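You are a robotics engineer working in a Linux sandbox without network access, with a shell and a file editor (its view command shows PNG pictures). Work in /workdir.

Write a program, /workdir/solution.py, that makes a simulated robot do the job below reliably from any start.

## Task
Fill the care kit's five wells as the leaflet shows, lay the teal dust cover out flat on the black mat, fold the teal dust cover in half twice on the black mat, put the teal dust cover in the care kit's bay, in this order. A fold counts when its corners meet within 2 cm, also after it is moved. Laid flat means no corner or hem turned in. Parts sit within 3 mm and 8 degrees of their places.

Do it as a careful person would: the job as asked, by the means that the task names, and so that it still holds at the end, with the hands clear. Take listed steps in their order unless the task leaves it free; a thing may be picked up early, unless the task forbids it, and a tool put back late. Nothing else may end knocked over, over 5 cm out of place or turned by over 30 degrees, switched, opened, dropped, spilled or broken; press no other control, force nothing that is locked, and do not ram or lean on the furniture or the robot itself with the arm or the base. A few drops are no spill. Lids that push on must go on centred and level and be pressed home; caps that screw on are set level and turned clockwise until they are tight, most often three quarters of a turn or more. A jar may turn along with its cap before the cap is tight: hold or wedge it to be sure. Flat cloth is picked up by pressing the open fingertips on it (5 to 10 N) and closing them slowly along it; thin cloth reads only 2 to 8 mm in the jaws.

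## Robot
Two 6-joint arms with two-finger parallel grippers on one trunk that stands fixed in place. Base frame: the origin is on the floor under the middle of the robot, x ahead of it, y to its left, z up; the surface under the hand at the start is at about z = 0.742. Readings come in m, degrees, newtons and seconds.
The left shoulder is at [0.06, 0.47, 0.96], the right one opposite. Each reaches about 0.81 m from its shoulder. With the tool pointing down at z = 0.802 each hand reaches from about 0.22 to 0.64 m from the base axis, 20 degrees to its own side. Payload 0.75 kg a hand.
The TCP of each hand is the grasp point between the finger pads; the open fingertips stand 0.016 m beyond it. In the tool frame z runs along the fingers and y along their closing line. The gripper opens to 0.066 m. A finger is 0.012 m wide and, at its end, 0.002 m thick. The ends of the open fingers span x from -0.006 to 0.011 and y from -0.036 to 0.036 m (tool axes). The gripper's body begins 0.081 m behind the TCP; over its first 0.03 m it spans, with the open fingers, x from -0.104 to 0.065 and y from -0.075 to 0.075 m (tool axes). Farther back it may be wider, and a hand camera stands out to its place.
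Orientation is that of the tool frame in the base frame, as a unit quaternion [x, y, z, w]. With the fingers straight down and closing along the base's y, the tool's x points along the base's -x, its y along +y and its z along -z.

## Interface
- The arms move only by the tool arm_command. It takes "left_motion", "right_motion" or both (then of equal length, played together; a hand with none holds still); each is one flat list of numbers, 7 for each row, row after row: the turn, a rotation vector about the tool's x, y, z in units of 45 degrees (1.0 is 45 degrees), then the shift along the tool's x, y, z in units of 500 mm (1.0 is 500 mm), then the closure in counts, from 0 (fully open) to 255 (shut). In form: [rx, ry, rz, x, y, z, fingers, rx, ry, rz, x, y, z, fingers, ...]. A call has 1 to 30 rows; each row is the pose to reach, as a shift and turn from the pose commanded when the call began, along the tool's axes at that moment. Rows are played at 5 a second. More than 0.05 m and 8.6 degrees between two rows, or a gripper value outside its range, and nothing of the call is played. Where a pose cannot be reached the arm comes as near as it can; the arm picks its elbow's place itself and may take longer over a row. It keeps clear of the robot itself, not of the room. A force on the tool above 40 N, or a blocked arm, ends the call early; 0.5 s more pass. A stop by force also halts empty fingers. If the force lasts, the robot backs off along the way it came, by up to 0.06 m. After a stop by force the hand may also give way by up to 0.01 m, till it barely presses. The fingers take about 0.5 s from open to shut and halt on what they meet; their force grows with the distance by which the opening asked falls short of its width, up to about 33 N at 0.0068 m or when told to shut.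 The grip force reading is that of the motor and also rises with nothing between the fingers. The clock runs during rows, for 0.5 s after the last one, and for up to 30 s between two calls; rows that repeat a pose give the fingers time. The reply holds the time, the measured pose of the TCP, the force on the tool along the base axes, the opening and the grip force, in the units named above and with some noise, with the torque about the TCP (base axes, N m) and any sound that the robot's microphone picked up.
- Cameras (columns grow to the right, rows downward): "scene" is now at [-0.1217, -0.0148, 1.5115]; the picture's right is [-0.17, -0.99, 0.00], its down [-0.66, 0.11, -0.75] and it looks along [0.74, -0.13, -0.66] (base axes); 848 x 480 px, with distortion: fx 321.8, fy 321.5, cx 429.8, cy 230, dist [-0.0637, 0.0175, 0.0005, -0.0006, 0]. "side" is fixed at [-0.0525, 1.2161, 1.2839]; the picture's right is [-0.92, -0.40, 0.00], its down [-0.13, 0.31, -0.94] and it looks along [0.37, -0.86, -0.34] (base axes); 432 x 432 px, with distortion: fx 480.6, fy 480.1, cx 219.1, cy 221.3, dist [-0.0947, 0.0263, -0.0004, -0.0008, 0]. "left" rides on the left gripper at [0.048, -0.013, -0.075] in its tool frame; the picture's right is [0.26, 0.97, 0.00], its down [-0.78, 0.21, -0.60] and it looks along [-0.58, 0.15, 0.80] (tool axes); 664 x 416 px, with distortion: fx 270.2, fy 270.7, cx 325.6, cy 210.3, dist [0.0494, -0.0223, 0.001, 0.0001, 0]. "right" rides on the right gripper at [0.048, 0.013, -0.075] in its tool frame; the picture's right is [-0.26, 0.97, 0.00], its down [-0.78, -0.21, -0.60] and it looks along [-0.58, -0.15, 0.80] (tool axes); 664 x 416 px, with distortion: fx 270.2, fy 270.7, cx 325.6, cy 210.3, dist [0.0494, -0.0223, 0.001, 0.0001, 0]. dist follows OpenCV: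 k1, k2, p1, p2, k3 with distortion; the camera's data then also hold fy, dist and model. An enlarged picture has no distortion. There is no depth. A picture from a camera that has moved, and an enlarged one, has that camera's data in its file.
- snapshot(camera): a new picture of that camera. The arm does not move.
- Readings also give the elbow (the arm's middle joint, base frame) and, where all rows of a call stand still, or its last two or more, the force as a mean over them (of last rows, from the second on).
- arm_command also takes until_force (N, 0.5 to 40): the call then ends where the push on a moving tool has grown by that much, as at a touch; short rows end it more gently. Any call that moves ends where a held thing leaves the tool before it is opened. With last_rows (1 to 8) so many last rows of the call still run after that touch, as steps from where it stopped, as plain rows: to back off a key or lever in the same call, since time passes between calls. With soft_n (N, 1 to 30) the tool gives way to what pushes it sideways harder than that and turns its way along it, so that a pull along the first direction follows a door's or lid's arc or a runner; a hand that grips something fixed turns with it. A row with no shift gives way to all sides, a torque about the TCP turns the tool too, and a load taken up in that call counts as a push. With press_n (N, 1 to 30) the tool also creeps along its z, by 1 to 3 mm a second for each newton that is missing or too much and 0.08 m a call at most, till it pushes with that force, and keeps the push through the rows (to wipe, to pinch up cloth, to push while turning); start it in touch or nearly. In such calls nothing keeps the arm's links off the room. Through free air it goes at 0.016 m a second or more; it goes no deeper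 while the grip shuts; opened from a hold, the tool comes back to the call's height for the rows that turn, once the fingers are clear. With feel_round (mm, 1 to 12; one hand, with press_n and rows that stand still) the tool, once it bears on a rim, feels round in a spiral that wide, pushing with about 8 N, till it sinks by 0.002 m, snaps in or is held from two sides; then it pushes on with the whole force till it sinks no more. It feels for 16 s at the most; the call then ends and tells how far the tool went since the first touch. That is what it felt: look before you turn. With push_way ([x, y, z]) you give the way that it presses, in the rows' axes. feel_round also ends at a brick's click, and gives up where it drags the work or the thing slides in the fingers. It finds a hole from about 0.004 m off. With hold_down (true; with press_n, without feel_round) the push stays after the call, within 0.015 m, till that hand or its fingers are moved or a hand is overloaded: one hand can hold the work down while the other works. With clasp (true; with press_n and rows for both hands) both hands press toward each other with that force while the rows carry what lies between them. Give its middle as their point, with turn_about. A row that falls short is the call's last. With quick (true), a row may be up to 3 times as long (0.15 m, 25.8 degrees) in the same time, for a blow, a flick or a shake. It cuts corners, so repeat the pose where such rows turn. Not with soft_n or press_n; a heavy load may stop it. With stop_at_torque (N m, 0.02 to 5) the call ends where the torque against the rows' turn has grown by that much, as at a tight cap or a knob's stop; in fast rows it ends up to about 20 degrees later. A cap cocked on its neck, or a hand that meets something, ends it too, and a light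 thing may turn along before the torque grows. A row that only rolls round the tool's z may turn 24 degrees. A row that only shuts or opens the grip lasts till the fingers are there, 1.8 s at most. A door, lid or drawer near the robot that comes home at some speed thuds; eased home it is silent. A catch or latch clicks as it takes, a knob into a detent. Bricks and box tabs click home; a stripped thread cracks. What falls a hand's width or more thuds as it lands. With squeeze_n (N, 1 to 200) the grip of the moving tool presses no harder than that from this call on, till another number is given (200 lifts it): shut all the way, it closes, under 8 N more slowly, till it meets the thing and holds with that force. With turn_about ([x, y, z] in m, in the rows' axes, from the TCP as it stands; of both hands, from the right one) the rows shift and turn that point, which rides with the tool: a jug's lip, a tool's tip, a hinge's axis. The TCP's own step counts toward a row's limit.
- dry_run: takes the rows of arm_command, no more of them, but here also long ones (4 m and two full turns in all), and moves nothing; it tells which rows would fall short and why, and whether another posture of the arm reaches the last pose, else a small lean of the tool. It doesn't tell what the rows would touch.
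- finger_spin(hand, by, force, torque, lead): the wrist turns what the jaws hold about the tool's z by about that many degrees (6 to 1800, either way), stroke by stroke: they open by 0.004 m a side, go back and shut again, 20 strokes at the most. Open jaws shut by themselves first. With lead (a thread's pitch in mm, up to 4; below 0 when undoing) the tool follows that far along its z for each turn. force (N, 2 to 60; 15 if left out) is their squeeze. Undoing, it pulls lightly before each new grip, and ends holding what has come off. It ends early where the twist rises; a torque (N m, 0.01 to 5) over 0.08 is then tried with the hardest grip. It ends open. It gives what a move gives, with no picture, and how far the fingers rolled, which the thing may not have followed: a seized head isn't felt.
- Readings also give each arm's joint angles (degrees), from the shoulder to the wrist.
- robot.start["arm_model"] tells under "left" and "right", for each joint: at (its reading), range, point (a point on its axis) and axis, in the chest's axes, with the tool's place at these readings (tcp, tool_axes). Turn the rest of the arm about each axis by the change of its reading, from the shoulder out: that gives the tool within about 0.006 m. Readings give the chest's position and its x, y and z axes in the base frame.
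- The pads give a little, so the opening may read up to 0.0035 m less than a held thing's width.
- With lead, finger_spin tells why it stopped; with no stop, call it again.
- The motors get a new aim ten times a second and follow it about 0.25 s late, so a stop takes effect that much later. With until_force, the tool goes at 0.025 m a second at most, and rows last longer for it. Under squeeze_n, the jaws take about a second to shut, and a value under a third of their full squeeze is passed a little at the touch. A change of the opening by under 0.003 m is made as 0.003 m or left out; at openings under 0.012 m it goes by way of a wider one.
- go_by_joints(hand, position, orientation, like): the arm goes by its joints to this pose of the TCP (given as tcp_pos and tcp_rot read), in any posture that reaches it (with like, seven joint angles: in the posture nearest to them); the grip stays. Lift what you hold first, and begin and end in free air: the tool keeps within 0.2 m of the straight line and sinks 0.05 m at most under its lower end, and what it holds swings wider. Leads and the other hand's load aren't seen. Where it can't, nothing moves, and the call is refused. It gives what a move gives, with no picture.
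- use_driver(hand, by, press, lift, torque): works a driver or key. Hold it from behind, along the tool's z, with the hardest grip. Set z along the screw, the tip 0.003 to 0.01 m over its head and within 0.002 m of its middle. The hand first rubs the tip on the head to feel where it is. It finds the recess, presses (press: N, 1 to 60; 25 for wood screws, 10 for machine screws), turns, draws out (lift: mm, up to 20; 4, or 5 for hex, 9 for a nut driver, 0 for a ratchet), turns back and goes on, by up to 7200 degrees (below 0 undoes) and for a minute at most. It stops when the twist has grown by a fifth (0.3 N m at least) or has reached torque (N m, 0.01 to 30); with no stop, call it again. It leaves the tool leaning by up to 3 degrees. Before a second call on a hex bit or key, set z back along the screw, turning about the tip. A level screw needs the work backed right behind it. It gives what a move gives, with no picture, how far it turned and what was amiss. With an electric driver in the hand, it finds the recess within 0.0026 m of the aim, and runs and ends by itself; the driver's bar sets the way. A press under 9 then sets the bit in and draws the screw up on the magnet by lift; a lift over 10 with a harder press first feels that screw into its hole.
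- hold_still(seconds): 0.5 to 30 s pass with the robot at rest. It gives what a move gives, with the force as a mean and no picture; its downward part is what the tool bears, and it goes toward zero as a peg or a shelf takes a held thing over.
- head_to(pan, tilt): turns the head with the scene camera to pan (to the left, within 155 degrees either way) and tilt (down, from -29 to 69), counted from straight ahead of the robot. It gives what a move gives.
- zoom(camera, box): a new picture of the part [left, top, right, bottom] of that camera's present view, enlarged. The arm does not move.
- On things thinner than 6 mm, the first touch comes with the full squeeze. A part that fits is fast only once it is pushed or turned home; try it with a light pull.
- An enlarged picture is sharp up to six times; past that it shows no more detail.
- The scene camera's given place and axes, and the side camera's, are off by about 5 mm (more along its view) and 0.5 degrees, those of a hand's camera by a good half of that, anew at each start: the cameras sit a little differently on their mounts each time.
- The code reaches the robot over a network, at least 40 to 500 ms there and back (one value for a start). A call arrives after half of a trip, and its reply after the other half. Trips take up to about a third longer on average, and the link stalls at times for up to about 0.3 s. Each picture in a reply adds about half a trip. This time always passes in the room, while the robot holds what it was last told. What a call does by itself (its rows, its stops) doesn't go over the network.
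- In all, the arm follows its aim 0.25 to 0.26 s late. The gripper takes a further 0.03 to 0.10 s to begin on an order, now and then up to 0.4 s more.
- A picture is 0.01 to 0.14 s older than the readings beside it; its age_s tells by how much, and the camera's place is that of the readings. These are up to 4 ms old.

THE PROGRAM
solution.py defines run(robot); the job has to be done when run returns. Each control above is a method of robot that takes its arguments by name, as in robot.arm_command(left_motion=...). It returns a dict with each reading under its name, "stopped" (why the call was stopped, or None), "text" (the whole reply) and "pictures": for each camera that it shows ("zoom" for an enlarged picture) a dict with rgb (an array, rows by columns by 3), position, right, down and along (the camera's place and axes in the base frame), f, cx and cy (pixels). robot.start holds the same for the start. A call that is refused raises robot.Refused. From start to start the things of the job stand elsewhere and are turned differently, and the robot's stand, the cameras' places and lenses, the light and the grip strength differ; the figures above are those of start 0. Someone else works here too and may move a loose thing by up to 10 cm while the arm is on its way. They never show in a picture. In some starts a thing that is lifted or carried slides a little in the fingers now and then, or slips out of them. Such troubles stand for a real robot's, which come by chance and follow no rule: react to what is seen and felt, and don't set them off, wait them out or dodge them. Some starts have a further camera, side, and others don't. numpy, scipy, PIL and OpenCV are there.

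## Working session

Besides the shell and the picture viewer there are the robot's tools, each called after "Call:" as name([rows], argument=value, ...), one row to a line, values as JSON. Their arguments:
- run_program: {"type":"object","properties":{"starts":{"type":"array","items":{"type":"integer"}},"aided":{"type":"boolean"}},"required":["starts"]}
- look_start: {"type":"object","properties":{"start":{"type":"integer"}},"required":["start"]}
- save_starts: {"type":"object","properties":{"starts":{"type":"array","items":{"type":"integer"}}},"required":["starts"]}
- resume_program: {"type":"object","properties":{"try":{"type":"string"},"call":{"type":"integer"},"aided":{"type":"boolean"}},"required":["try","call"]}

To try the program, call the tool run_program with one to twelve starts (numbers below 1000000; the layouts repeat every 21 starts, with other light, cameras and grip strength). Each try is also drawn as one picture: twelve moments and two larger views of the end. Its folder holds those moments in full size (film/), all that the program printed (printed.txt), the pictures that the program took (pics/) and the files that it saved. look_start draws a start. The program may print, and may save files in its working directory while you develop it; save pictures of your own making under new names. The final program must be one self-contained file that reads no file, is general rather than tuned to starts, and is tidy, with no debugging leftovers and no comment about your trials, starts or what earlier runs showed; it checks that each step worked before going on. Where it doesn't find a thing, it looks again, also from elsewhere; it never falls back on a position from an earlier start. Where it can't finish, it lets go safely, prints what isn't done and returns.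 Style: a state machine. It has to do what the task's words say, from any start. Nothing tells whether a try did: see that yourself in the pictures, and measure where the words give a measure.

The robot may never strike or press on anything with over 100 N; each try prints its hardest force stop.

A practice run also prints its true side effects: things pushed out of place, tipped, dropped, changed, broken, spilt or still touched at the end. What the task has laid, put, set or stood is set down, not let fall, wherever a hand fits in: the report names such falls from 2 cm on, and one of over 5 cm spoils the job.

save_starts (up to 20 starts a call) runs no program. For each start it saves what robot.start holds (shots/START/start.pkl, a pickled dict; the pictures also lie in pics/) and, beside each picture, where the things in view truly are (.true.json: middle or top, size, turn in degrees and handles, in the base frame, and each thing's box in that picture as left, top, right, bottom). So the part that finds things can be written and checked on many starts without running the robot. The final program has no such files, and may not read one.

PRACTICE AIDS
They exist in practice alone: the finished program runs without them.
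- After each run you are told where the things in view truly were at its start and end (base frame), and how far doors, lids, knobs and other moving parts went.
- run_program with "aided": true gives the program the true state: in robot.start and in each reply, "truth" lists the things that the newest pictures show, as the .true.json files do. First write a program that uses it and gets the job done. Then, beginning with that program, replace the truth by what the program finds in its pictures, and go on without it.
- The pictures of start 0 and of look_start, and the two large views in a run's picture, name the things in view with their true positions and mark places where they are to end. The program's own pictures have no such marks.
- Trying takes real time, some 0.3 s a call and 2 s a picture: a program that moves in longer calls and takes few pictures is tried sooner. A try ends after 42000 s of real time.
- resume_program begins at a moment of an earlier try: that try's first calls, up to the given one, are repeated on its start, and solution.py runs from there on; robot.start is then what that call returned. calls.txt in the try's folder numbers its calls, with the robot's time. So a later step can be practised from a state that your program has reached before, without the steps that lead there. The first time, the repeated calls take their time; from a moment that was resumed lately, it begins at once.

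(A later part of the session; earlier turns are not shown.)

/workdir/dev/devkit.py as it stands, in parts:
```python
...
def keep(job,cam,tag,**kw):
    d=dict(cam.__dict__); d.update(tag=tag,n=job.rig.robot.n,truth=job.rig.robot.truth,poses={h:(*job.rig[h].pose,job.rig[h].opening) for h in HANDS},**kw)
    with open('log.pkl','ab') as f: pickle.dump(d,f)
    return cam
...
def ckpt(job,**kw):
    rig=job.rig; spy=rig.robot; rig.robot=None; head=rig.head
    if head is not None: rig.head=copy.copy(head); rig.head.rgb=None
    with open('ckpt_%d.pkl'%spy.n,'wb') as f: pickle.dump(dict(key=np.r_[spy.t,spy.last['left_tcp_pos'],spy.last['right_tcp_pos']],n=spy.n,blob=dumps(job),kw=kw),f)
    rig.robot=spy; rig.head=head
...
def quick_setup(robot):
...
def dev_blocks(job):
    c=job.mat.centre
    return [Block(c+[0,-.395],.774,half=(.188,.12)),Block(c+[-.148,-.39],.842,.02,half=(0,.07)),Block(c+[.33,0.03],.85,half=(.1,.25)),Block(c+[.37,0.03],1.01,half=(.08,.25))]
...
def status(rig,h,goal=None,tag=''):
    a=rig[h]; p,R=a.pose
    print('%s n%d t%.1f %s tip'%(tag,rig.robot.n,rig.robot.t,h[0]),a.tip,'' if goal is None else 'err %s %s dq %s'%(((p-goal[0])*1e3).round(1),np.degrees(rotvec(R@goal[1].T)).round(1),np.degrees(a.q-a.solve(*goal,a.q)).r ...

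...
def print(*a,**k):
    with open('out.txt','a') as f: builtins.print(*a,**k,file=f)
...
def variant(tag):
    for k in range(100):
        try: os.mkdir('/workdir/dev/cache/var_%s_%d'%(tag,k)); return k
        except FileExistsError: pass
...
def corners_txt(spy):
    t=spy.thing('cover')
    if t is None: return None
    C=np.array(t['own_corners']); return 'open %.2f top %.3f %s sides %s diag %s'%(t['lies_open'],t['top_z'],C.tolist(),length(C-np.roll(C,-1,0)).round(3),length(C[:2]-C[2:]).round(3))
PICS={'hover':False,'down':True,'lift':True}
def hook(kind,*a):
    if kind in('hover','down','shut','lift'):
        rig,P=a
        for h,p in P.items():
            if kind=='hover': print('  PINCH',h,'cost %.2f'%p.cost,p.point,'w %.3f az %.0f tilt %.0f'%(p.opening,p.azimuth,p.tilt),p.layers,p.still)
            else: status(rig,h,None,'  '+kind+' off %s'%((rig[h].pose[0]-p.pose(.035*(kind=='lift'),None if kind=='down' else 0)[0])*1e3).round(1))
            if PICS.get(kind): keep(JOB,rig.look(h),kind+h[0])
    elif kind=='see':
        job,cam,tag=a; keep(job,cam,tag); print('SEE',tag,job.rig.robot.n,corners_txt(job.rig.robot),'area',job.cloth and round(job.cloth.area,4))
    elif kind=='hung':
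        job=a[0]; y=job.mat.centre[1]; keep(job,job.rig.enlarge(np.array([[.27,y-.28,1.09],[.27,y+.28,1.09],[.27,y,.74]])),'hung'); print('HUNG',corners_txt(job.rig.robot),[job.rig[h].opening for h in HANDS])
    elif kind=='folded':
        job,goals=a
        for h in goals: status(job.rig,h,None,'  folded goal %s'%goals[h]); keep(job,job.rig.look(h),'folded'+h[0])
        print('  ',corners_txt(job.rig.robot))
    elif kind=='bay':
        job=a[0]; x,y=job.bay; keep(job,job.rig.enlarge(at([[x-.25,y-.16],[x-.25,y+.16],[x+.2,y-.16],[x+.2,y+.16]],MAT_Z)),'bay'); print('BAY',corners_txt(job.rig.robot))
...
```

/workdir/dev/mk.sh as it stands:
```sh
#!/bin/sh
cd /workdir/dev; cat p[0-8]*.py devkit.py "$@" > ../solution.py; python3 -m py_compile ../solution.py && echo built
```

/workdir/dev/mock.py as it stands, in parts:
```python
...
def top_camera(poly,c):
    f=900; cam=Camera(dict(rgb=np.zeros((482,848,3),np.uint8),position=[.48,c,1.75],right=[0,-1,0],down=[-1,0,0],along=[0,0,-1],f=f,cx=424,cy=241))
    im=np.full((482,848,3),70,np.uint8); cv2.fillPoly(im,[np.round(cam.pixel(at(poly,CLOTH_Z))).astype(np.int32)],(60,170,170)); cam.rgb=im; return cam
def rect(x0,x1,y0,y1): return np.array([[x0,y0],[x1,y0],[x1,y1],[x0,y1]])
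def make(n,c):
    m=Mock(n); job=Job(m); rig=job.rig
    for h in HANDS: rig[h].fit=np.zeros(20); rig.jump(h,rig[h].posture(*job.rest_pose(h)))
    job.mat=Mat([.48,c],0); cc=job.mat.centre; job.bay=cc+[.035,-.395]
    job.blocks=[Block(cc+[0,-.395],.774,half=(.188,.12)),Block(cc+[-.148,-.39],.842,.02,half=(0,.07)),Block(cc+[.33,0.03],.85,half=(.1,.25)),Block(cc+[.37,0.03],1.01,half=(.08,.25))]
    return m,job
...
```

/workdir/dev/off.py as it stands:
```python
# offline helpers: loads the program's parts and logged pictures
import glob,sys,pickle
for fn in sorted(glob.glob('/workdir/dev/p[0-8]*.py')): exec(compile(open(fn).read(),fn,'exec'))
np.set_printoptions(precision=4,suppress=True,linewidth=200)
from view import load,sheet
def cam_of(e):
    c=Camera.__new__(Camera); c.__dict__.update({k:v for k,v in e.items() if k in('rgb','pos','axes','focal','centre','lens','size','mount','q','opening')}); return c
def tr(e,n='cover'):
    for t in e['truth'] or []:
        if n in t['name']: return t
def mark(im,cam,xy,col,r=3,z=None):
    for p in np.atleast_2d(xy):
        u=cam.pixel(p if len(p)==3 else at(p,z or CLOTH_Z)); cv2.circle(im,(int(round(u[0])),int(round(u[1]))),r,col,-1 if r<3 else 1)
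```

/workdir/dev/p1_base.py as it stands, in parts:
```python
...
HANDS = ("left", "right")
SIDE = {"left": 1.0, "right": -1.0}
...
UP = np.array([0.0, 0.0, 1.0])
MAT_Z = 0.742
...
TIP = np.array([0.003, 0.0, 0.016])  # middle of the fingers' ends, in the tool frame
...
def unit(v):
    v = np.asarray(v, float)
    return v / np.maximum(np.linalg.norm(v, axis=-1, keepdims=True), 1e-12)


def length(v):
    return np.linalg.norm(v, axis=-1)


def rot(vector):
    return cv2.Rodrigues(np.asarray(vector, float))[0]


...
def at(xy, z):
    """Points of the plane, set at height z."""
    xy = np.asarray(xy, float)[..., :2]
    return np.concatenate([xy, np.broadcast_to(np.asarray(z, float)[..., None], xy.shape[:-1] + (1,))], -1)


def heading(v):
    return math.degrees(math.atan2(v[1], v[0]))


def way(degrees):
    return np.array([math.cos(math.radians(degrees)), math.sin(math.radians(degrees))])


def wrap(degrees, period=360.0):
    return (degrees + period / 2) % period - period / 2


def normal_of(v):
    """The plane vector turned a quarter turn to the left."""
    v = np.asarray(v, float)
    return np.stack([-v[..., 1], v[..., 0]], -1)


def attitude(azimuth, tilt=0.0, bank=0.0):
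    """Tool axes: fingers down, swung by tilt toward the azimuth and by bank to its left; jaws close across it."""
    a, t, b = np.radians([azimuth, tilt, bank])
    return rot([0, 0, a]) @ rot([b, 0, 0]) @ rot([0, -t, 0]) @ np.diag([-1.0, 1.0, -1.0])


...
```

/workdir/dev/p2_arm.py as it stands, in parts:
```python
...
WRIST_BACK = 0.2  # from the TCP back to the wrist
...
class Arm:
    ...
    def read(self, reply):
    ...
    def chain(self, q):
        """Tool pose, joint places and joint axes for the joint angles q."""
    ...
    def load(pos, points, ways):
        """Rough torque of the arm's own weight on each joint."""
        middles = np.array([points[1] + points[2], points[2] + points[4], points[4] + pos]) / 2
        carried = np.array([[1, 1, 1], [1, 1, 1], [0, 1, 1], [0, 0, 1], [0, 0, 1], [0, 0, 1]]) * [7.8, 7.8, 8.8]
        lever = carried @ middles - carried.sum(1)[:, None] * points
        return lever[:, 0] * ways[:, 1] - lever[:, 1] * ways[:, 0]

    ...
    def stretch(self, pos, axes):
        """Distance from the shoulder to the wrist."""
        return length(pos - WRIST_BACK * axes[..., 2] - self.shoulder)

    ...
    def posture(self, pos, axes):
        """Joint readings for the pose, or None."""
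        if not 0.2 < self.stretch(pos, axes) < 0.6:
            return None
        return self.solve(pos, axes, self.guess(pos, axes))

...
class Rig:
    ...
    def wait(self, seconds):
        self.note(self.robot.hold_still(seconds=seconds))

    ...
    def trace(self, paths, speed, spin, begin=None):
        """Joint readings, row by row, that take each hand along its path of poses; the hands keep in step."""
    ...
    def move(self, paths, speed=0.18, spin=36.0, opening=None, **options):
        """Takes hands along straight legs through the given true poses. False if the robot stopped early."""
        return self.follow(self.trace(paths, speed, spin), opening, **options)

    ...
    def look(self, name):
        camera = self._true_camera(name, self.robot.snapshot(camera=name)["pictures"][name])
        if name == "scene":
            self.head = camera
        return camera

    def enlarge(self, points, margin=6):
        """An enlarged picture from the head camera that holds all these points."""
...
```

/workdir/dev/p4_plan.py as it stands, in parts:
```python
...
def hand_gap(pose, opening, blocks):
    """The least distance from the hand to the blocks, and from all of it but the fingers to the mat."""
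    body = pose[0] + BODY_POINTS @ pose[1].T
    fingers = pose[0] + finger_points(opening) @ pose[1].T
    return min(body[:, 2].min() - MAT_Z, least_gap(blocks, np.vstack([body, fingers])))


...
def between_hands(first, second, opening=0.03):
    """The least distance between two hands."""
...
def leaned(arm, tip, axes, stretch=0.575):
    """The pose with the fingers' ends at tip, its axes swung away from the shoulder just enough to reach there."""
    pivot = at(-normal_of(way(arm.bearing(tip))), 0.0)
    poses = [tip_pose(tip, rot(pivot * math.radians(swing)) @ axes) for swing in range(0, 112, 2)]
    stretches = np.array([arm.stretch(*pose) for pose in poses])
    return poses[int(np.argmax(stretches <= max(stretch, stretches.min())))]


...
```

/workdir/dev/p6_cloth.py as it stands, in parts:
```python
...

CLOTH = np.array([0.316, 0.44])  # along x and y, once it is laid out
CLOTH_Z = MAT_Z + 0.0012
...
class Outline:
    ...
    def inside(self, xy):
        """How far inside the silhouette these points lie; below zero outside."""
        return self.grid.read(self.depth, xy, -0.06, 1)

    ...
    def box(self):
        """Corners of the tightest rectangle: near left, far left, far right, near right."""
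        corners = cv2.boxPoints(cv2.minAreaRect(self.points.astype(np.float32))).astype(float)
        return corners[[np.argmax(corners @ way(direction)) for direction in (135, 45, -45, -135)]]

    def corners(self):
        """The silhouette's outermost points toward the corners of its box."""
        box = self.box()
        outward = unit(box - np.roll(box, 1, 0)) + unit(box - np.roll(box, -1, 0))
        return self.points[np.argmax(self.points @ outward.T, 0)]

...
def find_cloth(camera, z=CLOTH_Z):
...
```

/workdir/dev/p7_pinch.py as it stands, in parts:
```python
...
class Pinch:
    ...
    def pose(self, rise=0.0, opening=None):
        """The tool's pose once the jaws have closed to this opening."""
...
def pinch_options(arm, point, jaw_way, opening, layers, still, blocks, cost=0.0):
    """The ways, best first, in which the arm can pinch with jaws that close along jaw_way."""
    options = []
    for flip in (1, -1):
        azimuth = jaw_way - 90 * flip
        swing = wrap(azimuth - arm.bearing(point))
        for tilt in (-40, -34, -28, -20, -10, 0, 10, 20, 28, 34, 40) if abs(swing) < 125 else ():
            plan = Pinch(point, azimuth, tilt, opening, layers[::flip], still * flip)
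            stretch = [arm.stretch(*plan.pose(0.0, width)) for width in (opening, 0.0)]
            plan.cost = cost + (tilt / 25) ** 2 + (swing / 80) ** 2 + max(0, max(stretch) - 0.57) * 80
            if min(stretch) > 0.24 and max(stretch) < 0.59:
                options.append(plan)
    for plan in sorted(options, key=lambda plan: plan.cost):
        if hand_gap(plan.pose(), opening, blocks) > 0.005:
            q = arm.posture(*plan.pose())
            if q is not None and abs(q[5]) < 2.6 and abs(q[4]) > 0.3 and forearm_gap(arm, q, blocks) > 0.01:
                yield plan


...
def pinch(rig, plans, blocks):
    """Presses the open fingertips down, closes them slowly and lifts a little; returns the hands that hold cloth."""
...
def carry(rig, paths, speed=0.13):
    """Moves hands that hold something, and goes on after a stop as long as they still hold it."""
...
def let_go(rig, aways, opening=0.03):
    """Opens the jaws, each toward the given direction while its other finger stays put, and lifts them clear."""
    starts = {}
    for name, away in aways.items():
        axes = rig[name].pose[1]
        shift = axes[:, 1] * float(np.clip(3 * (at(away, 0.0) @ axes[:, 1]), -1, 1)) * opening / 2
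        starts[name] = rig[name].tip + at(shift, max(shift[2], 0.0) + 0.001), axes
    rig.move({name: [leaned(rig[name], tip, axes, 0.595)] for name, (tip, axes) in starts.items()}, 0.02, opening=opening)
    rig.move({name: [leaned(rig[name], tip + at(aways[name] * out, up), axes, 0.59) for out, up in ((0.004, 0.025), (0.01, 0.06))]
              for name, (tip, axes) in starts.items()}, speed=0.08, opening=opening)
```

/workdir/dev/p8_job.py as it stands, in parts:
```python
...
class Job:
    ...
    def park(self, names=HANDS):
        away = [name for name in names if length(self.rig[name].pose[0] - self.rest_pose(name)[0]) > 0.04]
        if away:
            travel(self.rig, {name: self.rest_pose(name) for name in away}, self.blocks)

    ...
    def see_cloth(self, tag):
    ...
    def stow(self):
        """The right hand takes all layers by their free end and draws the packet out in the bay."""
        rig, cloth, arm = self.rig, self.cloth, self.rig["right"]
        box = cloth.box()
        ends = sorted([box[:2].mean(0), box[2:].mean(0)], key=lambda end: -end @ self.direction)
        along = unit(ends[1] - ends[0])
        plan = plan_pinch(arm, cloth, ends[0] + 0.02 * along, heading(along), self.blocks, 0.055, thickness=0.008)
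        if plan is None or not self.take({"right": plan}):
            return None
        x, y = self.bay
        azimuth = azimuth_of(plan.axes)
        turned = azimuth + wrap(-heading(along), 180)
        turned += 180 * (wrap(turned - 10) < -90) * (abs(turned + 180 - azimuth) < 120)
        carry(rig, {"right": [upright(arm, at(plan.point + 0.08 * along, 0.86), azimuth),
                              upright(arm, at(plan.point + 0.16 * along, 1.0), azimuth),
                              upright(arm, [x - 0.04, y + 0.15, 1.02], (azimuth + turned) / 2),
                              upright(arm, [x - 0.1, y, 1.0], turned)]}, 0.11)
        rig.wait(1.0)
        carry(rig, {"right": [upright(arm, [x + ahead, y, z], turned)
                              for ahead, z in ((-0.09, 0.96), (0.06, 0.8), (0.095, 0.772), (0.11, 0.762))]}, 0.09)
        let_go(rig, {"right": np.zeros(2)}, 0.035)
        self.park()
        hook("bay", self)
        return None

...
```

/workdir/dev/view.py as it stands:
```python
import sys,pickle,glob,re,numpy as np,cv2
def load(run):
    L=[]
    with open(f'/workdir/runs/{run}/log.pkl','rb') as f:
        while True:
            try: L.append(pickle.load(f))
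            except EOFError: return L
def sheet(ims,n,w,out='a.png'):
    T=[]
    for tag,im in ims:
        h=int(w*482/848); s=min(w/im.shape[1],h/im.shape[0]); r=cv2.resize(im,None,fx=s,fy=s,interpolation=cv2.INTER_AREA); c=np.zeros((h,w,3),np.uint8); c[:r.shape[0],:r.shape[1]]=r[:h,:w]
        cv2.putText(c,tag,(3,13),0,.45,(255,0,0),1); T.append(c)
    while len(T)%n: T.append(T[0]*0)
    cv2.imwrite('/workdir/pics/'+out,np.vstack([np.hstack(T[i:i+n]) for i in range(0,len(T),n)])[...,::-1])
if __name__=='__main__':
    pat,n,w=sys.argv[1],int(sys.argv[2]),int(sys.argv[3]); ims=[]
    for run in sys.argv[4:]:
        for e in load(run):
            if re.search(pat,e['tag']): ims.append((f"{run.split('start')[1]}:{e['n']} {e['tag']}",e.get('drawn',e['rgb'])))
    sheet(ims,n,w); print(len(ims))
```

View /workdir/pics/a.png

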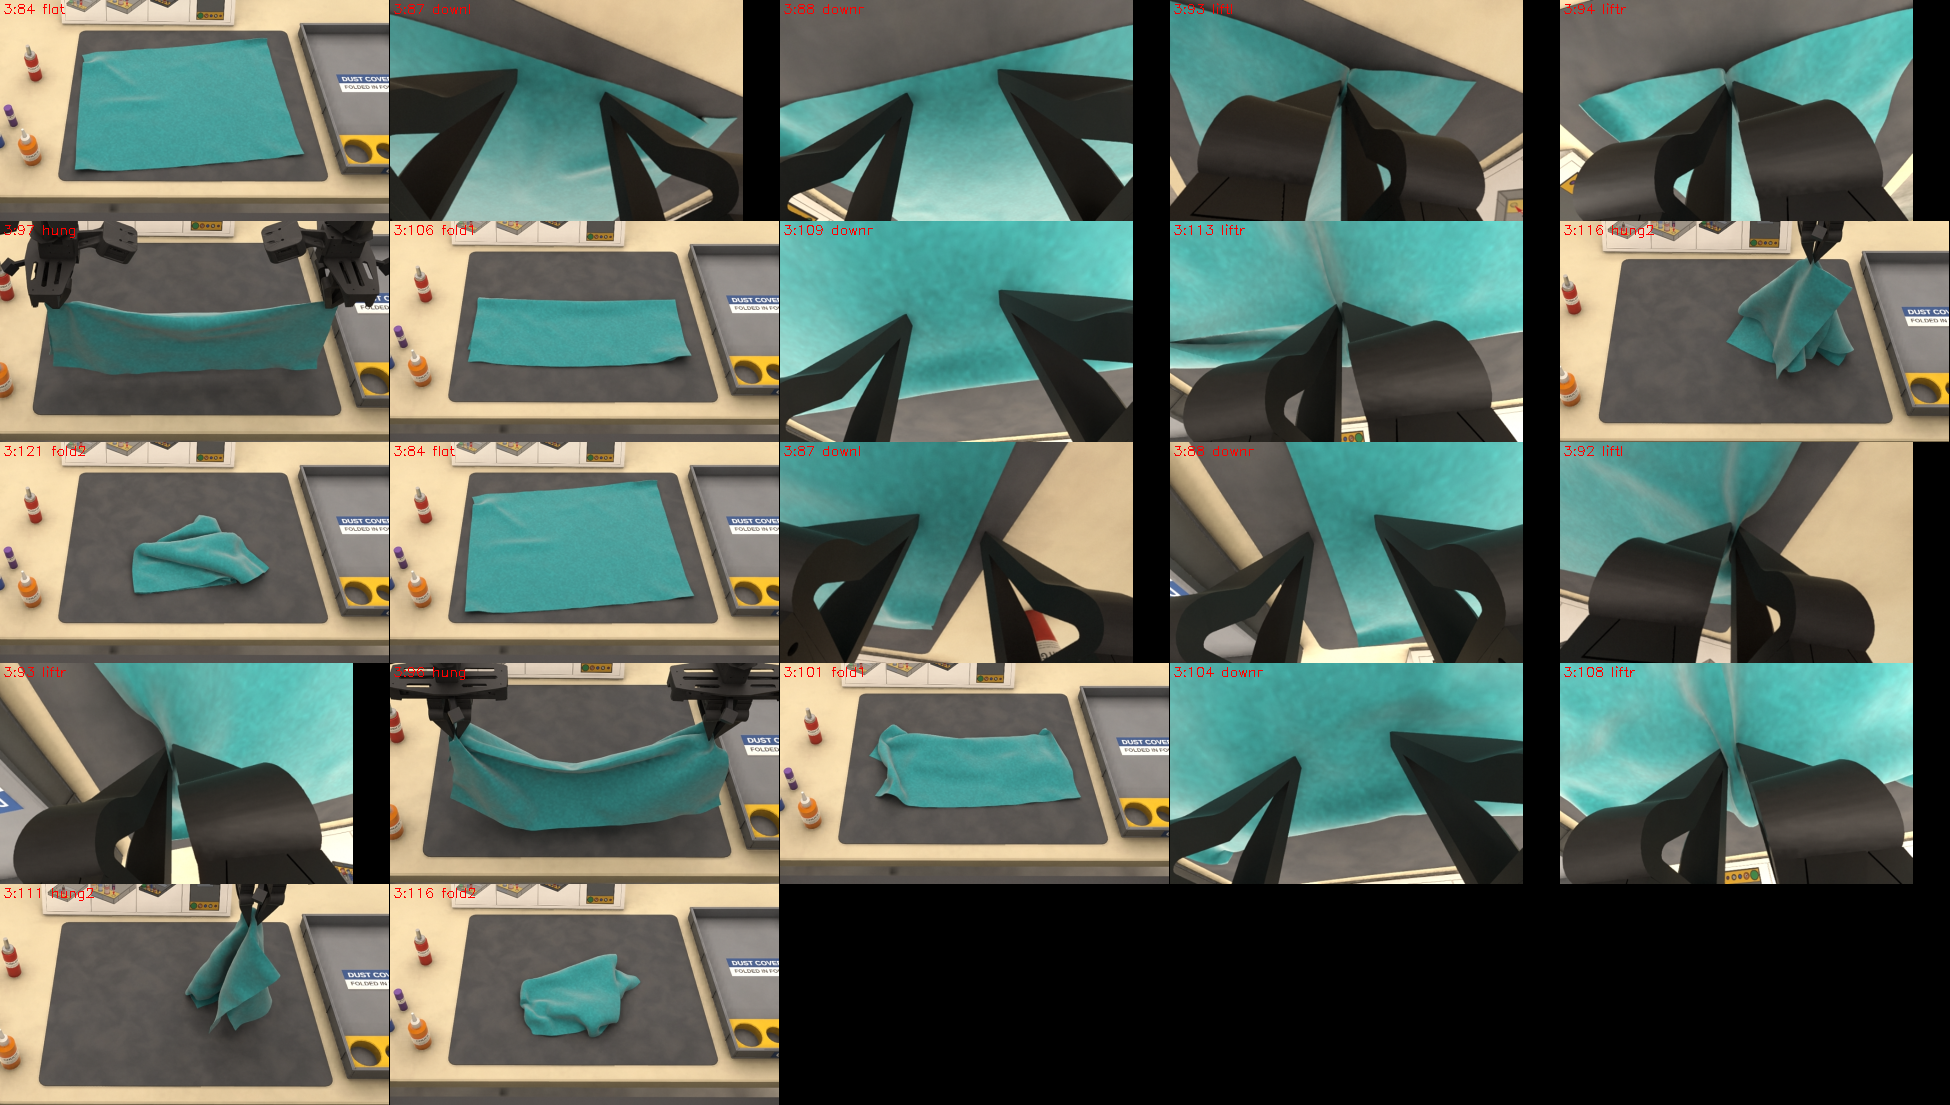

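```bash
cd /workdir/dev
sed -i 's/CLOTH = np.array(\[0.316, 0.44\])/CLOTH = np.array([0.30, 0.44])/' p6_cloth.py
python3 - <<'E'
import pickle
d=pickle.load(open('/workdir/shots/0/start.pkl','rb')); print(d['arm_model']['left']['range'],d['arm_model']['right']['range'])
E
cat > p8b.txt <<'E'
E
cat > exp8.py <<'E'
def first(g): return next(iter(g),None)
def shot(job,tag,pts): keep(job,job.rig.enlarge(np.array(pts)),tag); print(tag,corners_txt(job.rig.robot))
def pair_of(rig,options):
    options={n:list(o) for n,o in options.items()}
    for a,b in sorted(itertools.product(options['left'],options['right']),key=lambda p:p[0].cost+p[1].cost):
        if between_hands(a.pose(),b.pose(),a.opening)>.02: return dict(left=a,right=b)
def edge_of(cloth,point,out):
    st=np.arange(-.05,.05,.0005); return point+out*st[cloth.inside(point+st[:,None]*out)>0].max()
def held_path(rig,plans,steps,spread=0.0):
    # steps: (middle xy, rise, turn)
    mid=np.mean([p.pose(0,0)[0]+p.pose(0,0)[1]@TIP for p in plans.values()],0)
    paths={}
    for n,p in plans.items():
        pos,axes=p.pose(0,0); off=pos+axes@TIP-mid; off[:2]+=unit(off[:2])*spread/2
        paths[n]=[leaned(rig[n],at(xy,mid[2]+rise)+rot(UP*math.radians(t))@off,rot(UP*math.radians(t))@axes,.585) for xy,rise,t in steps]
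    return paths
def moved(plan,finger,turn,base):
    p=copy.copy(plan); p.azimuth+=turn; p.base=base; p.point=finger-p.still*way(p.azimuth+90)*p.opening/2; return p
def finger_of(p): return p.point+p.still*way(p.azimuth+90)*p.opening/2
def unpinch(rig,plans,rise,sweep=0):
    P={n:[p.pose(rise+.003*s,.066*s) for s in (.25,.5,.75,1)] for n,p in plans.items()}
    rig.move(P,speed=.018,opening=.066); hook('open',rig,plans)
    if sweep:
        rig.move({n:[(P[n][-1][0]+at(-p.still*way(p.azimuth+90)*d,z),P[n][-1][1]) for d,z in ((.002,.002),(.055,.002))] for n,p in plans.items()},speed=.04)
    rig.move({n:[leaned(rig[n],rig[n].tip+.06*UP,rig[n].pose[1],.59)] for n in plans},speed=.08)
def crease1(job):
    rig=job.rig; cloth=job.see_cloth('flat'); nl,fl,fr,nr=cloth.corners(); box=cloth.box(); c=job.mat.centre
    across=unit(box[1]-box[0]); along=unit(box[0]-box[3]); opts={}
    for name,near,far in (('left',nl,fl),('right',nr,fr)):
        out=SIDE[name]*along; edge=edge_of(cloth,(near+far)/2-.005*across,out)
        opts[name]=pinch_options(rig[name],edge-out*.014,heading(across),.06,(1,1),0,job.blocks)
    plans=pair_of(rig,opts)
    held=pinch(rig,plans,job.blocks); print('held',held)
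    if len(held)<2: return False
    s=-np.sign(c[1]); phi=s*(35 if abs(c[1])>.15 else 28); n=way(phi); turn=phi-heading(across)
    end=c+[-.008,.02*s]+.072*n; mid=(plans['left'].point+plans['right'].point)/2; top=.128
    carry(rig,held_path(rig,plans,[(mid,.1,0),(end-n*(top+.012),top+.045,turn)],.003),.1)
    rig.wait(.7); shot(job,'hung',[[.3,c[1]-.26,.95],[.5,c[1]+.26,.95],[.5,c[1]-.26,.95],[.3,c[1],.74]])
    carry(rig,held_path(rig,plans,[(end-n*b,z,turn) for b,z in ((top+.007,top+.01),(.026,.035),(.007,.013),(0,.007))],.003),.08)
    print('laid',corners_txt(rig.robot))
    let_go(rig,{h:n for h in HANDS},.05)
    job.park(); job.see_cloth('fold1'); return True
def strip_axes(cloth):
    (cx,cy),(w,h),a=cv2.minAreaRect(cloth.points.astype(np.float32)); u=way(a if w>h else a+90)
    return np.array([cx,cy]),u,max(w,h),min(w,h)
def plait(job,rise,sweep,W=.052):
    rig=job.rig; cloth=job.see_cloth('strip'); c=job.mat.centre; s=-np.sign(c[1])
    mid,u,L,B=strip_axes(cloth); u=u*np.sign(u[1]*-s); n=normal_of(u)*s  # u: from the held end into the strip, n: toward the crease
    near,far=('right','left') if s>0 else ('left','right'); opts={}; print('strip',mid,u,L,B)
    for name,sg,inset in ((near,-1,.02),(far,1,.022)):
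        side=edge_of(cloth,mid-u*(L/2-.04)+sg*n*B/2,sg*n); end=edge_of(cloth,side-sg*n*inset-u*.04,-u)
        opts[name]=pinch_options(rig[name],end+u*(W/2-.007),heading(u),W,(0,2),1,job.blocks)
    plans=pair_of(rig,opts); print(plans)
    held=pinch(rig,plans,job.blocks); print('held',held)
    if len(held)<2: return False
    F=np.mean([finger_of(p) for p in plans.values()],0); turn=-heading(u); y=np.clip(0,c[1]-.155,c[1]+.155); x=c[0]-.172; hang=CLOTH[1]-W+.007
    carry(rig,held_path(rig,plans,[(F+.06*u,.14,0),((F+.12*u+[x,y])/2,.3,turn/2),([x,y],hang+.035,turn)]),.13)
    rig.wait(1.0); shot(job,'hung2',[[.3,-.2,1.2],[.3,.2,1.2],[.3,0,.72]])
    carry(rig,held_path(rig,plans,[([x+a,y],z,turn) for a,z in ((.004,hang+.005),(.225,.172))]),.1)
    cloth=job.see_cloth('half')
    P=cloth.points; sg=-s  # side of the hems
    tipH=P[np.argmax(P@unit([-1,sg]))]; tipC=P[np.argmax(P@unit([-1,-sg]))]; print('free end',tipH,tipC)
    e=unit(tipC-tipH); d=normal_of(e)*np.sign(normal_of(e)[0]); turn=heading(d)-heading(u)
    apart=length(finger_of(plans[near])-finger_of(plans[far]))
    goal={near:tipH+e*.02+d*(W-.007),far:tipH+e*(.02+apart)+d*(W-.007)}; G=(goal[near]+goal[far])/2
    carry(rig,held_path(rig,plans,[(G+d*a,z,turn) for a,z in ((.11,.13),(.045,.06),(.014,.025),(.003,.012+rise))]),.08)
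    ends={h:moved(plans[h],goal[h],turn,MAT_Z+.004) for h in HANDS}
    rig.move({h:[p.pose(rise,0)] for h,p in ends.items()},speed=.03)
    for h in HANDS: status(rig,h,ends[h].pose(rise,0),'  placed')
    print('placed',corners_txt(rig.robot))
    unpinch(rig,ends,rise,sweep)
    job.park(); job.see_cloth('fold2'); return True
def stow(job,rise,W=.06):
    rig=job.rig; cloth=job.see_cloth('packet'); mid,u,L,B=strip_axes(cloth); u=u*np.sign(u[0]); print('packet',mid,u,L,B); n=normal_of(u)
    p=mid+u*(L/2-.04); p=(edge_of(cloth,p+n*B/2,n)+edge_of(cloth,p-n*B/2,-n))/2; end=edge_of(cloth,p+u*.03,u)
    plan=first(pinch_options(rig['right'],end-u*(W/2-.008),heading(u),W,(4,0),-1,job.blocks)); plans={'right':plan}
    if not pinch(rig,plans,job.blocks): return False
    F=finger_of(plan); turn=-heading(u); x,y=job.bay; hang=.22-W+.008
    carry(rig,held_path(rig,plans,[(F-u*.03,.1,0),(F-u*.05,hang+.11,0),([x-.07,y+.12],hang+.12,turn),([x-.085,y],hang+.1,turn),([x-.1,y],hang+.035,turn)]),.12)
    rig.wait(1.0); shot(job,'hung3',[[.3,y-.2,1.0],[.3,y+.2,1.0],[.3,y,.72],[.66,y,.8]])
    G=np.array([x-.103+hang,y])
    carry(rig,held_path(rig,plans,[(G-[b,0],z,turn) for b,z in ((hang-.005,hang+.008),(.035,.04),(.01,.016),(0,.006+rise))]),.08)
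    ends={'right':moved(plan,G,turn,MAT_Z+.002)}; print('placed',corners_txt(rig.robot))
    unpinch(rig,ends,rise)
    job.park(); hook('bay',job); return True
E
cat > run8.py <<'E'
def run(robot):
    global JOB
    t0=time.time(); spy,job,rig=quick_setup(robot); JOB=job; job.blocks=dev_blocks(job); job.bay=job.mat.centre+[.035,-.395]; rig.look('scene')
    V=variant('e8'); print('variant',V); st=job.kw['state']; PICS.update(down=False,lift=True,open=True)
    try:
        if st=='fold_once' and crease1(job): st='fold_twice'; ckpt(job,state=st); print('== CKPT',spy.n)
        if st=='fold_twice' and plait(job,0.0,0): st='stow'; ckpt(job,state=st); print('== CKPT',spy.n)
        if st=='stow': stow(job,0.0)
    except Exception:
        import traceback; print(traceback.format_exc())
    print(time.time()-t0)
E
python3 - <<'E'
s=open('/workdir/dev/devkit.py').read()
s=s.replace("    elif kind=='see':","""    elif kind=='open':
        rig,P=a; print('  opened',corners_txt(rig.robot))
        for h in P: keep(JOB,rig.look(h),kind+h[0])
    elif kind=='see':""")
open('/workdir/dev/devkit.py','w').write(s)
E
cat > mock8.py <<'E'
from mock import *
import off
exec(open('exp8.py').read(),off.__dict__)
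off.shot=lambda *a:None; off.corners_txt=lambda *a:''; off.status=lambda *a:None
def hook(kind,*a):
    if kind=='hover':
        for h,p in a[1].items(): print('  PINCH',h,'cost %.2f'%p.cost,p.point,'az %.0f tilt %.0f'%(p.azimuth,p.tilt))
off.hook=hook
for c in (.12,.07,-.08,-.18):
    m,job=make(0,c); s=-np.sign(c); print('=====',c)
    def see(tag):
        y=np.clip(0,c-.155,c+.155)
        if tag=='flat': P=rect(.31,.61,c-.22,c+.22)
        elif tag in('fold1','strip'):
            phi=s*(35 if abs(c)>.15 else 28); P=rect(-.075,.075,-.22,.22)@np.array([way(phi),way(phi+90)])+[.472,c+.02*s]
        else: P=rect(.305,.525,y-.075,y+.075)
        job.cloth=find_cloth(top_camera(P,c)); return job.cloth
    job.see_cloth=see
    try:
        for f in (lambda:off.crease1(job),lambda:off.plait(job,0,1),lambda:off.stow(job,0)):
            k0=len(m.trace); f()
            g=min([hand_gap(m.A[h].chain(r[h])[:2],.03,job.blocks[1:]) for r in m.trace[k0::2] for h in HANDS]+[1]); b=min([between_hands(*[m.A[h].chain(r[h])[:2] for h in HANDS]) for r in m.trace[k0::2]]+[1])
            print('   t%.0f gap %.0f between %.0f'%(m.t,g*1e3,b*1e3))
    except Exception: traceback.print_exc(limit=-4)
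E
python3 mock8.py 2>&1 | grep -v '^held\|^laid\|^placed\|^{'
```

```text
[[-175.0, 175.0], [-104.0, 70.0], [0.0, 0.0], [2.0, 178.0], [-175.0, 175.0], [-105.0, 126.0], [-175.0, 175.0]] [[-175.0, 175.0], [-104.0, 70.0], [0.0, 0.0], [2.0, 178.0], [-175.0, 175.0], [-105.0, 126.0], [-175.0, 175.0]]
Traceback (most recent call last):
  File "<string>", line 41, in crease1
  File "/workdir/dev/p7_pinch.py", line 157, in let_go
    rig.move({name: [leaned(rig[name], tip, axes, 0.595)] for name, (tip, axes) in starts.items()}, 0.02, opening=opening)
    ~~~~~~~~^^^^^^^^^^^^^^^^^^^^^^^^^^^^^^^^^^^^^^^^^^^^^^^^^^^^^^^^^^^^^^^^^^^^^^^^^^^^^^^^^^^^^^^^^^^^^^^^^^^^^^^^^^^^^^
  File "/workdir/dev/p2_arm.py", line 253, in move
    return self.follow(self.trace(paths, speed, spin), opening, **options)
                       ~~~~~~~~~~^^^^^^^^^^^^^^^^^^^^
  File "/workdir/dev/p2_arm.py", line 238, in trace
    raise Trouble(f"the {name} hand cannot reach {np.round(pose[0], 3)}")
off.Trouble: the right hand cannot reach [ 0.65  -0.198  0.771]
Traceback (most recent call last):
  File "<string>", line 84, in stow
  File "<string>", line 22, in unpinch
  File "/workdir/dev/p2_arm.py", line 253, in move
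    return self.follow(self.trace(paths, speed, spin), opening, **options)
                       ~~~~~~~~~~^^^^^^^^^^^^^^^^^^^^
  File "/workdir/dev/p2_arm.py", line 238, in trace
    raise Trouble(f"the {name} hand cannot reach {np.round(pose[0], 3)}")
off.Trouble: the right hand cannot reach [ 0.588 -0.581  0.769]
===== 0.12
  PINCH left cost 0.76 [0.4537 0.3264] az -90 tilt 0
  PINCH right cost 0.33 [ 0.4538 -0.089 ] az 90 tilt 0
   t38 gap 9 between 100
strip [0.4707 0.0988] [0.469  0.8832] 0.44123783707618713 0.15196803212165833
  PINCH left cost 1.45 [ 0.3274 -0.0528] az -28 tilt 28
  PINCH right cost 1.00 [ 0.4234 -0.1043] az -28 tilt -10
free end [0.3045 0.0741] [ 0.3042 -0.0754]
   t83 gap 3 between 16
packet [ 0.414  -0.0008] [1. 0.] 0.22149598598480225 0.15213866531848907
  PINCH right cost 2.90 [ 0.5037 -0.0008] az 90 tilt 40
   t123 gap 18 between 100
===== 0.07
  PINCH left cost 0.64 [0.4537 0.2764] az -90 tilt 0
  PINCH right cost 0.39 [ 0.4538 -0.139 ] az 90 tilt 0
   t38 gap 14 between 100
strip [0.4707 0.0488] [0.469  0.8832] 0.44123780727386475 0.15196803212165833
  PINCH left cost 1.47 [ 0.3274 -0.1028] az -28 tilt 28
  PINCH right cost 0.90 [ 0.4234 -0.1543] az -28 tilt -10
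free end [0.3045 0.0733] [ 0.3042 -0.0761]
   t82 gap 28 between 17
packet [ 0.414  -0.0016] [1. 0.] 0.22149598598480225 0.15213868021965027
  PINCH right cost 2.87 [ 0.5037 -0.0016] az 90 tilt 40
   t123 gap 18 between 100
===== -0.08
  PINCH left cost 0.37 [0.4537 0.1264] az -90 tilt 0
  PINCH right cost 0.67 [ 0.4538 -0.289 ] az 90 tilt 0
===== -0.18
  PINCH left cost 0.43 [0.4537 0.0264] az -90 tilt 10
  PINCH right cost 0.96 [ 0.4538 -0.389 ] az 90 tilt 0
   t40 gap 3 between 100
strip [ 0.471 -0.161] [ 0.5735 -0.8192] 0.4424392879009247 0.15166649222373962
  PINCH left cost 1.82 [0.3994 0.0351] az 35 tilt -20
  PINCH right cost 0.74 [ 0.3097 -0.0271] az 35 tilt 20
free end [ 0.3042 -0.1002] [0.3045 0.0493]
   t82 gap 46 between 16
packet [ 0.414  -0.0256] [1. 0.] 0.22149598598480225 0.15213866531848907
  PINCH right cost 2.17 [ 0.5037 -0.0259] az 90 tilt 34
```

```bash
cd /workdir/dev; cat > t.py <<'E'
from mock import *
m,job=make(0,.12); a=job.rig['right']
for r in (.57,.58,.585,.59,.595,.598):
    for t in (0,30):
        ax=attitude(10,t); w=a.shoulder+at(way(10)*math.sqrt(r*r-.03**2),-.03); pos=w+ax[:,2]*WRIST_BACK
        q=a.posture(pos,ax); print(r,t,None if q is None else np.degrees(q).round(1), None if q is None else length(a.chain(q)[2][4]-a.shoulder))
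print(a.points,a.tcp,length(a.points[2]-a.points[1]),length(a.points[4]-a.points[2]),length(a.tcp-a.points[4]))
E
python3 t.py
```

```text
0.57 0 [10.  62.2 50.8  0.  67.  -0.1] 0.5700411163930065
0.57 30 [10.  62.3 50.7  0.  37.1 -0.1] 0.5701724519373284
0.58 0 [10.  65.1 44.8  0.  70.1 -0.1] 0.5800414570725803
0.58 30 [10.  65.2 44.7  0.  40.2 -0.1] 0.580172762337513
0.585 0 [10.  66.8 41.3  0.  71.9 -0.1] 0.5850415974643097
0.585 30 [10.  66.9 41.2  0.  41.9 -0.1] 0.5851728525206471
0.59 0 None None
0.59 30 None None
0.595 0 None None
0.595 30 None None
0.598 0 None None
0.598 30 None None
[[ 0.0601 -0.47    0.912 ]
 [ 0.0601 -0.47    0.96  ]
 [ 0.1969 -0.2561  1.1305]
 [ 0.3027 -0.0905  1.1679]
 [ 0.3557 -0.0078  1.1866]
 [ 0.3546 -0.0091  1.0819]] [ 0.3538 -0.0103  0.9869] 0.3058393369074685 0.3000292319091591 0.19972468550482175
```

```bash
cd /workdir/dev; python3 - <<'E'
s=open('p2_arm.py').read()
s=s.replace('''        """Distance from the shoulder to the wrist."""
        return length(pos - WRIST_BACK * axes[..., 2] - self.shoulder)''','''        """Distance from the shoulder to the wrist, with a surcharge for a low wrist; beyond 0.59 it is out of reach."""
        wrist = pos - WRIST_BACK * axes[:, 2] - self.shoulder
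        return length(wrist) + 0.27 * max(-wrist[2], 0.0)''')
open('p2_arm.py','w').write(s)
s=open('p7_pinch.py').read()
s=s.replace("leaned(rig[name], tip, axes, 0.595)","leaned(rig[name], tip, axes, 0.588)").replace("axes, 0.59) for out","axes, 0.588) for out")
s=s.replace("if abs(swing) < 125 else ()","if abs(swing) < 145 else ()").replace("max(stretch) < 0.59:","max(stretch) < 0.588:")
open('p7_pinch.py','w').write(s)
s=open('exp8.py').read()
s=s.replace("phi=s*(35 if abs(c[1])>.15 else 28); n=way(phi)","phi=s*24; n=way(phi)")
s=s.replace("end=c+[-.008,.02*s]+.072*n","end=c+[-.028,np.clip(-.14*s-c[1],-.01,.01)]+.072*n")
s=s.replace("y=np.clip(0,c[1]-.155,c[1]+.155)","y=np.clip(-.07,c[1]-.158,c[1]+.158)")
s=s.replace("""        opts[name]=pinch_options(rig[name],end+u*(W/2-.007),heading(u),W,(0,2),1,job.blocks)""","""        opts[name]=[p for p in pinch_options(rig[name],end+u*(W/2-.007),heading(u),W,(0,2),1,job.blocks) if SIDE[name]*wrap(p.azimuth-heading(u))<0]""")
s=s.replace("P={n:[p.pose(rise+.003*s,.066*s) for s","P={n:[leaned(rig[n],p.pose(rise+.003*s,.066*s)[0]+p.pose(0,.066*s)[1]@TIP,p.pose(0,.066*s)[1],.587) for s")
s=s.replace("rig[n].pose[1],.59)]","rig[n].pose[1],.587)]")
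open('exp8.py','w').write(s)
s=open('mock8.py').read()
s=s.replace("y=np.clip(0,c-.155,c+.155)","y=np.clip(-.07,c-.158,c+.158)").replace("phi=s*(35 if abs(c)>.15 else 28)","phi=s*24").replace("[.472,c+.02*s]","[.452,c+np.clip(-.14*s-c,-.01,.01)]")
open('mock8.py','w').write(s)
E
python3 mock8.py 2>&1 | grep -v '^held\|^laid\|^placed\|^{\|^free\|^packet\|^strip'
```

```text
===== 0.12
  PINCH left cost 0.76 [0.4537 0.3264] az -90 tilt 0
  PINCH right cost 0.33 [ 0.4538 -0.089 ] az 90 tilt 0
   t38 gap 2 between 100
  PINCH left cost 2.80 [ 0.3182 -0.0323] az -24 tilt 40
  PINCH right cost 2.47 [ 0.4175 -0.0765] az 156 tilt 20
   t82 gap -5 between 15
  PINCH right cost 2.12 [ 0.5037 -0.0391] az 90 tilt 28
   t120 gap 37 between 100
===== 0.07
  PINCH left cost 0.64 [0.4537 0.2764] az -90 tilt 0
  PINCH right cost 0.39 [ 0.4538 -0.139 ] az 90 tilt 0
   t38 gap 9 between 100
  PINCH left cost 1.52 [ 0.3182 -0.0823] az -24 tilt 28
  PINCH right cost 3.81 [ 0.4175 -0.1265] az 156 tilt 34
   t84 gap -14 between 16
  PINCH right cost 1.16 [ 0.5037 -0.071 ] az 90 tilt 20
   t121 gap 48 between 100
===== -0.08
  PINCH left cost 0.37 [0.4537 0.1264] az -90 tilt 0
  PINCH right cost 0.67 [ 0.4538 -0.289 ] az 90 tilt 0
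   t38 gap 5 between 100
  PINCH left cost 3.19 [0.4177 0.1149] az -156 tilt 28
  PINCH right cost 2.11 [0.3182 0.07  ] az 24 tilt 34
   t82 gap 27 between 18
  PINCH right cost 1.15 [ 0.5037 -0.0713] az 90 tilt 20
   t120 gap 48 between 100
===== -0.18
  PINCH left cost 0.43 [0.4537 0.0264] az -90 tilt 10
  PINCH right cost 0.96 [ 0.4538 -0.389 ] az 90 tilt 0
   t39 gap 0 between 100
  PINCH left cost 3.73 [0.4177 0.0351] az -156 tilt 20
  PINCH right cost 2.77 [ 0.3182 -0.0098] az 24 tilt 40
   t82 gap 19 between 13
  PINCH right cost 1.13 [ 0.5037 -0.0717] az 90 tilt 20
   t123 gap 48 between 100
```

```bash
cd /workdir/dev; ./mk.sh exp8.py run8.py
```

```text
built
```

Call:
resume_program(try="012_start3", call=82, aided=true)

```text
start 3: the program ran to its end; ended at 300 s after 56 calls; force stops 0; side effects: none; picture: runs/015_start3/film.png
truly, at the start (base frame, m): small grease tub middle [0.44, 0.466, 0.764], turned 74.0 degrees; oil dropper bottle middle [0.327, 0.223, 0.789], turned 61.0 degrees; spare tap tube middle [0.359, 0.294, 0.784], turned -77.0 degrees; push grease gun middle [0.532, 0.251, 0.789], turned 36.0 degrees; fuse vial middle [0.407, 0.275, 0.768], turned -98.0 degrees; teal dust cover middle [0.46, -0.152, 0.767], its own corners [[0.502, -0.112, 0.743], [0.579, -0.156, 0.743], [0.43, -0.1, 0.767], [0.304, -0.143, 0.743]], 20% lying open; black mat top [0.48, -0.08, 0.742], turned -90.0 degrees; care kit's bay top [0.515, -0.475, 0.744], turned -90.0 degrees
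truly, at the end (base frame, m): small grease tub middle [0.44, 0.466, 0.764], turned 74.0 degrees; oil dropper bottle middle [0.327, 0.223, 0.789], turned 61.0 degrees; spare tap tube middle [0.359, 0.294, 0.784], turned -77.0 degrees; push grease gun middle [0.532, 0.251, 0.789], turned 36.0 degrees; fuse vial middle [0.407, 0.275, 0.768], turned -98.0 degrees; teal dust cover middle [0.469, -0.475, 0.764], its own corners [[0.462, -0.38, 0.757], [0.486, -0.396, 0.745], [0.452, -0.469, 0.745], [0.487, -0.468, 0.745]], 25% lying open; black mat top [0.48, -0.08, 0.742], turned -90.0 degrees; care kit's bay top [0.515, -0.475, 0.744], turned -90.0 degrees; care kit case middle [0.482, -0.475, 0.757], turned -90.0 degrees
```

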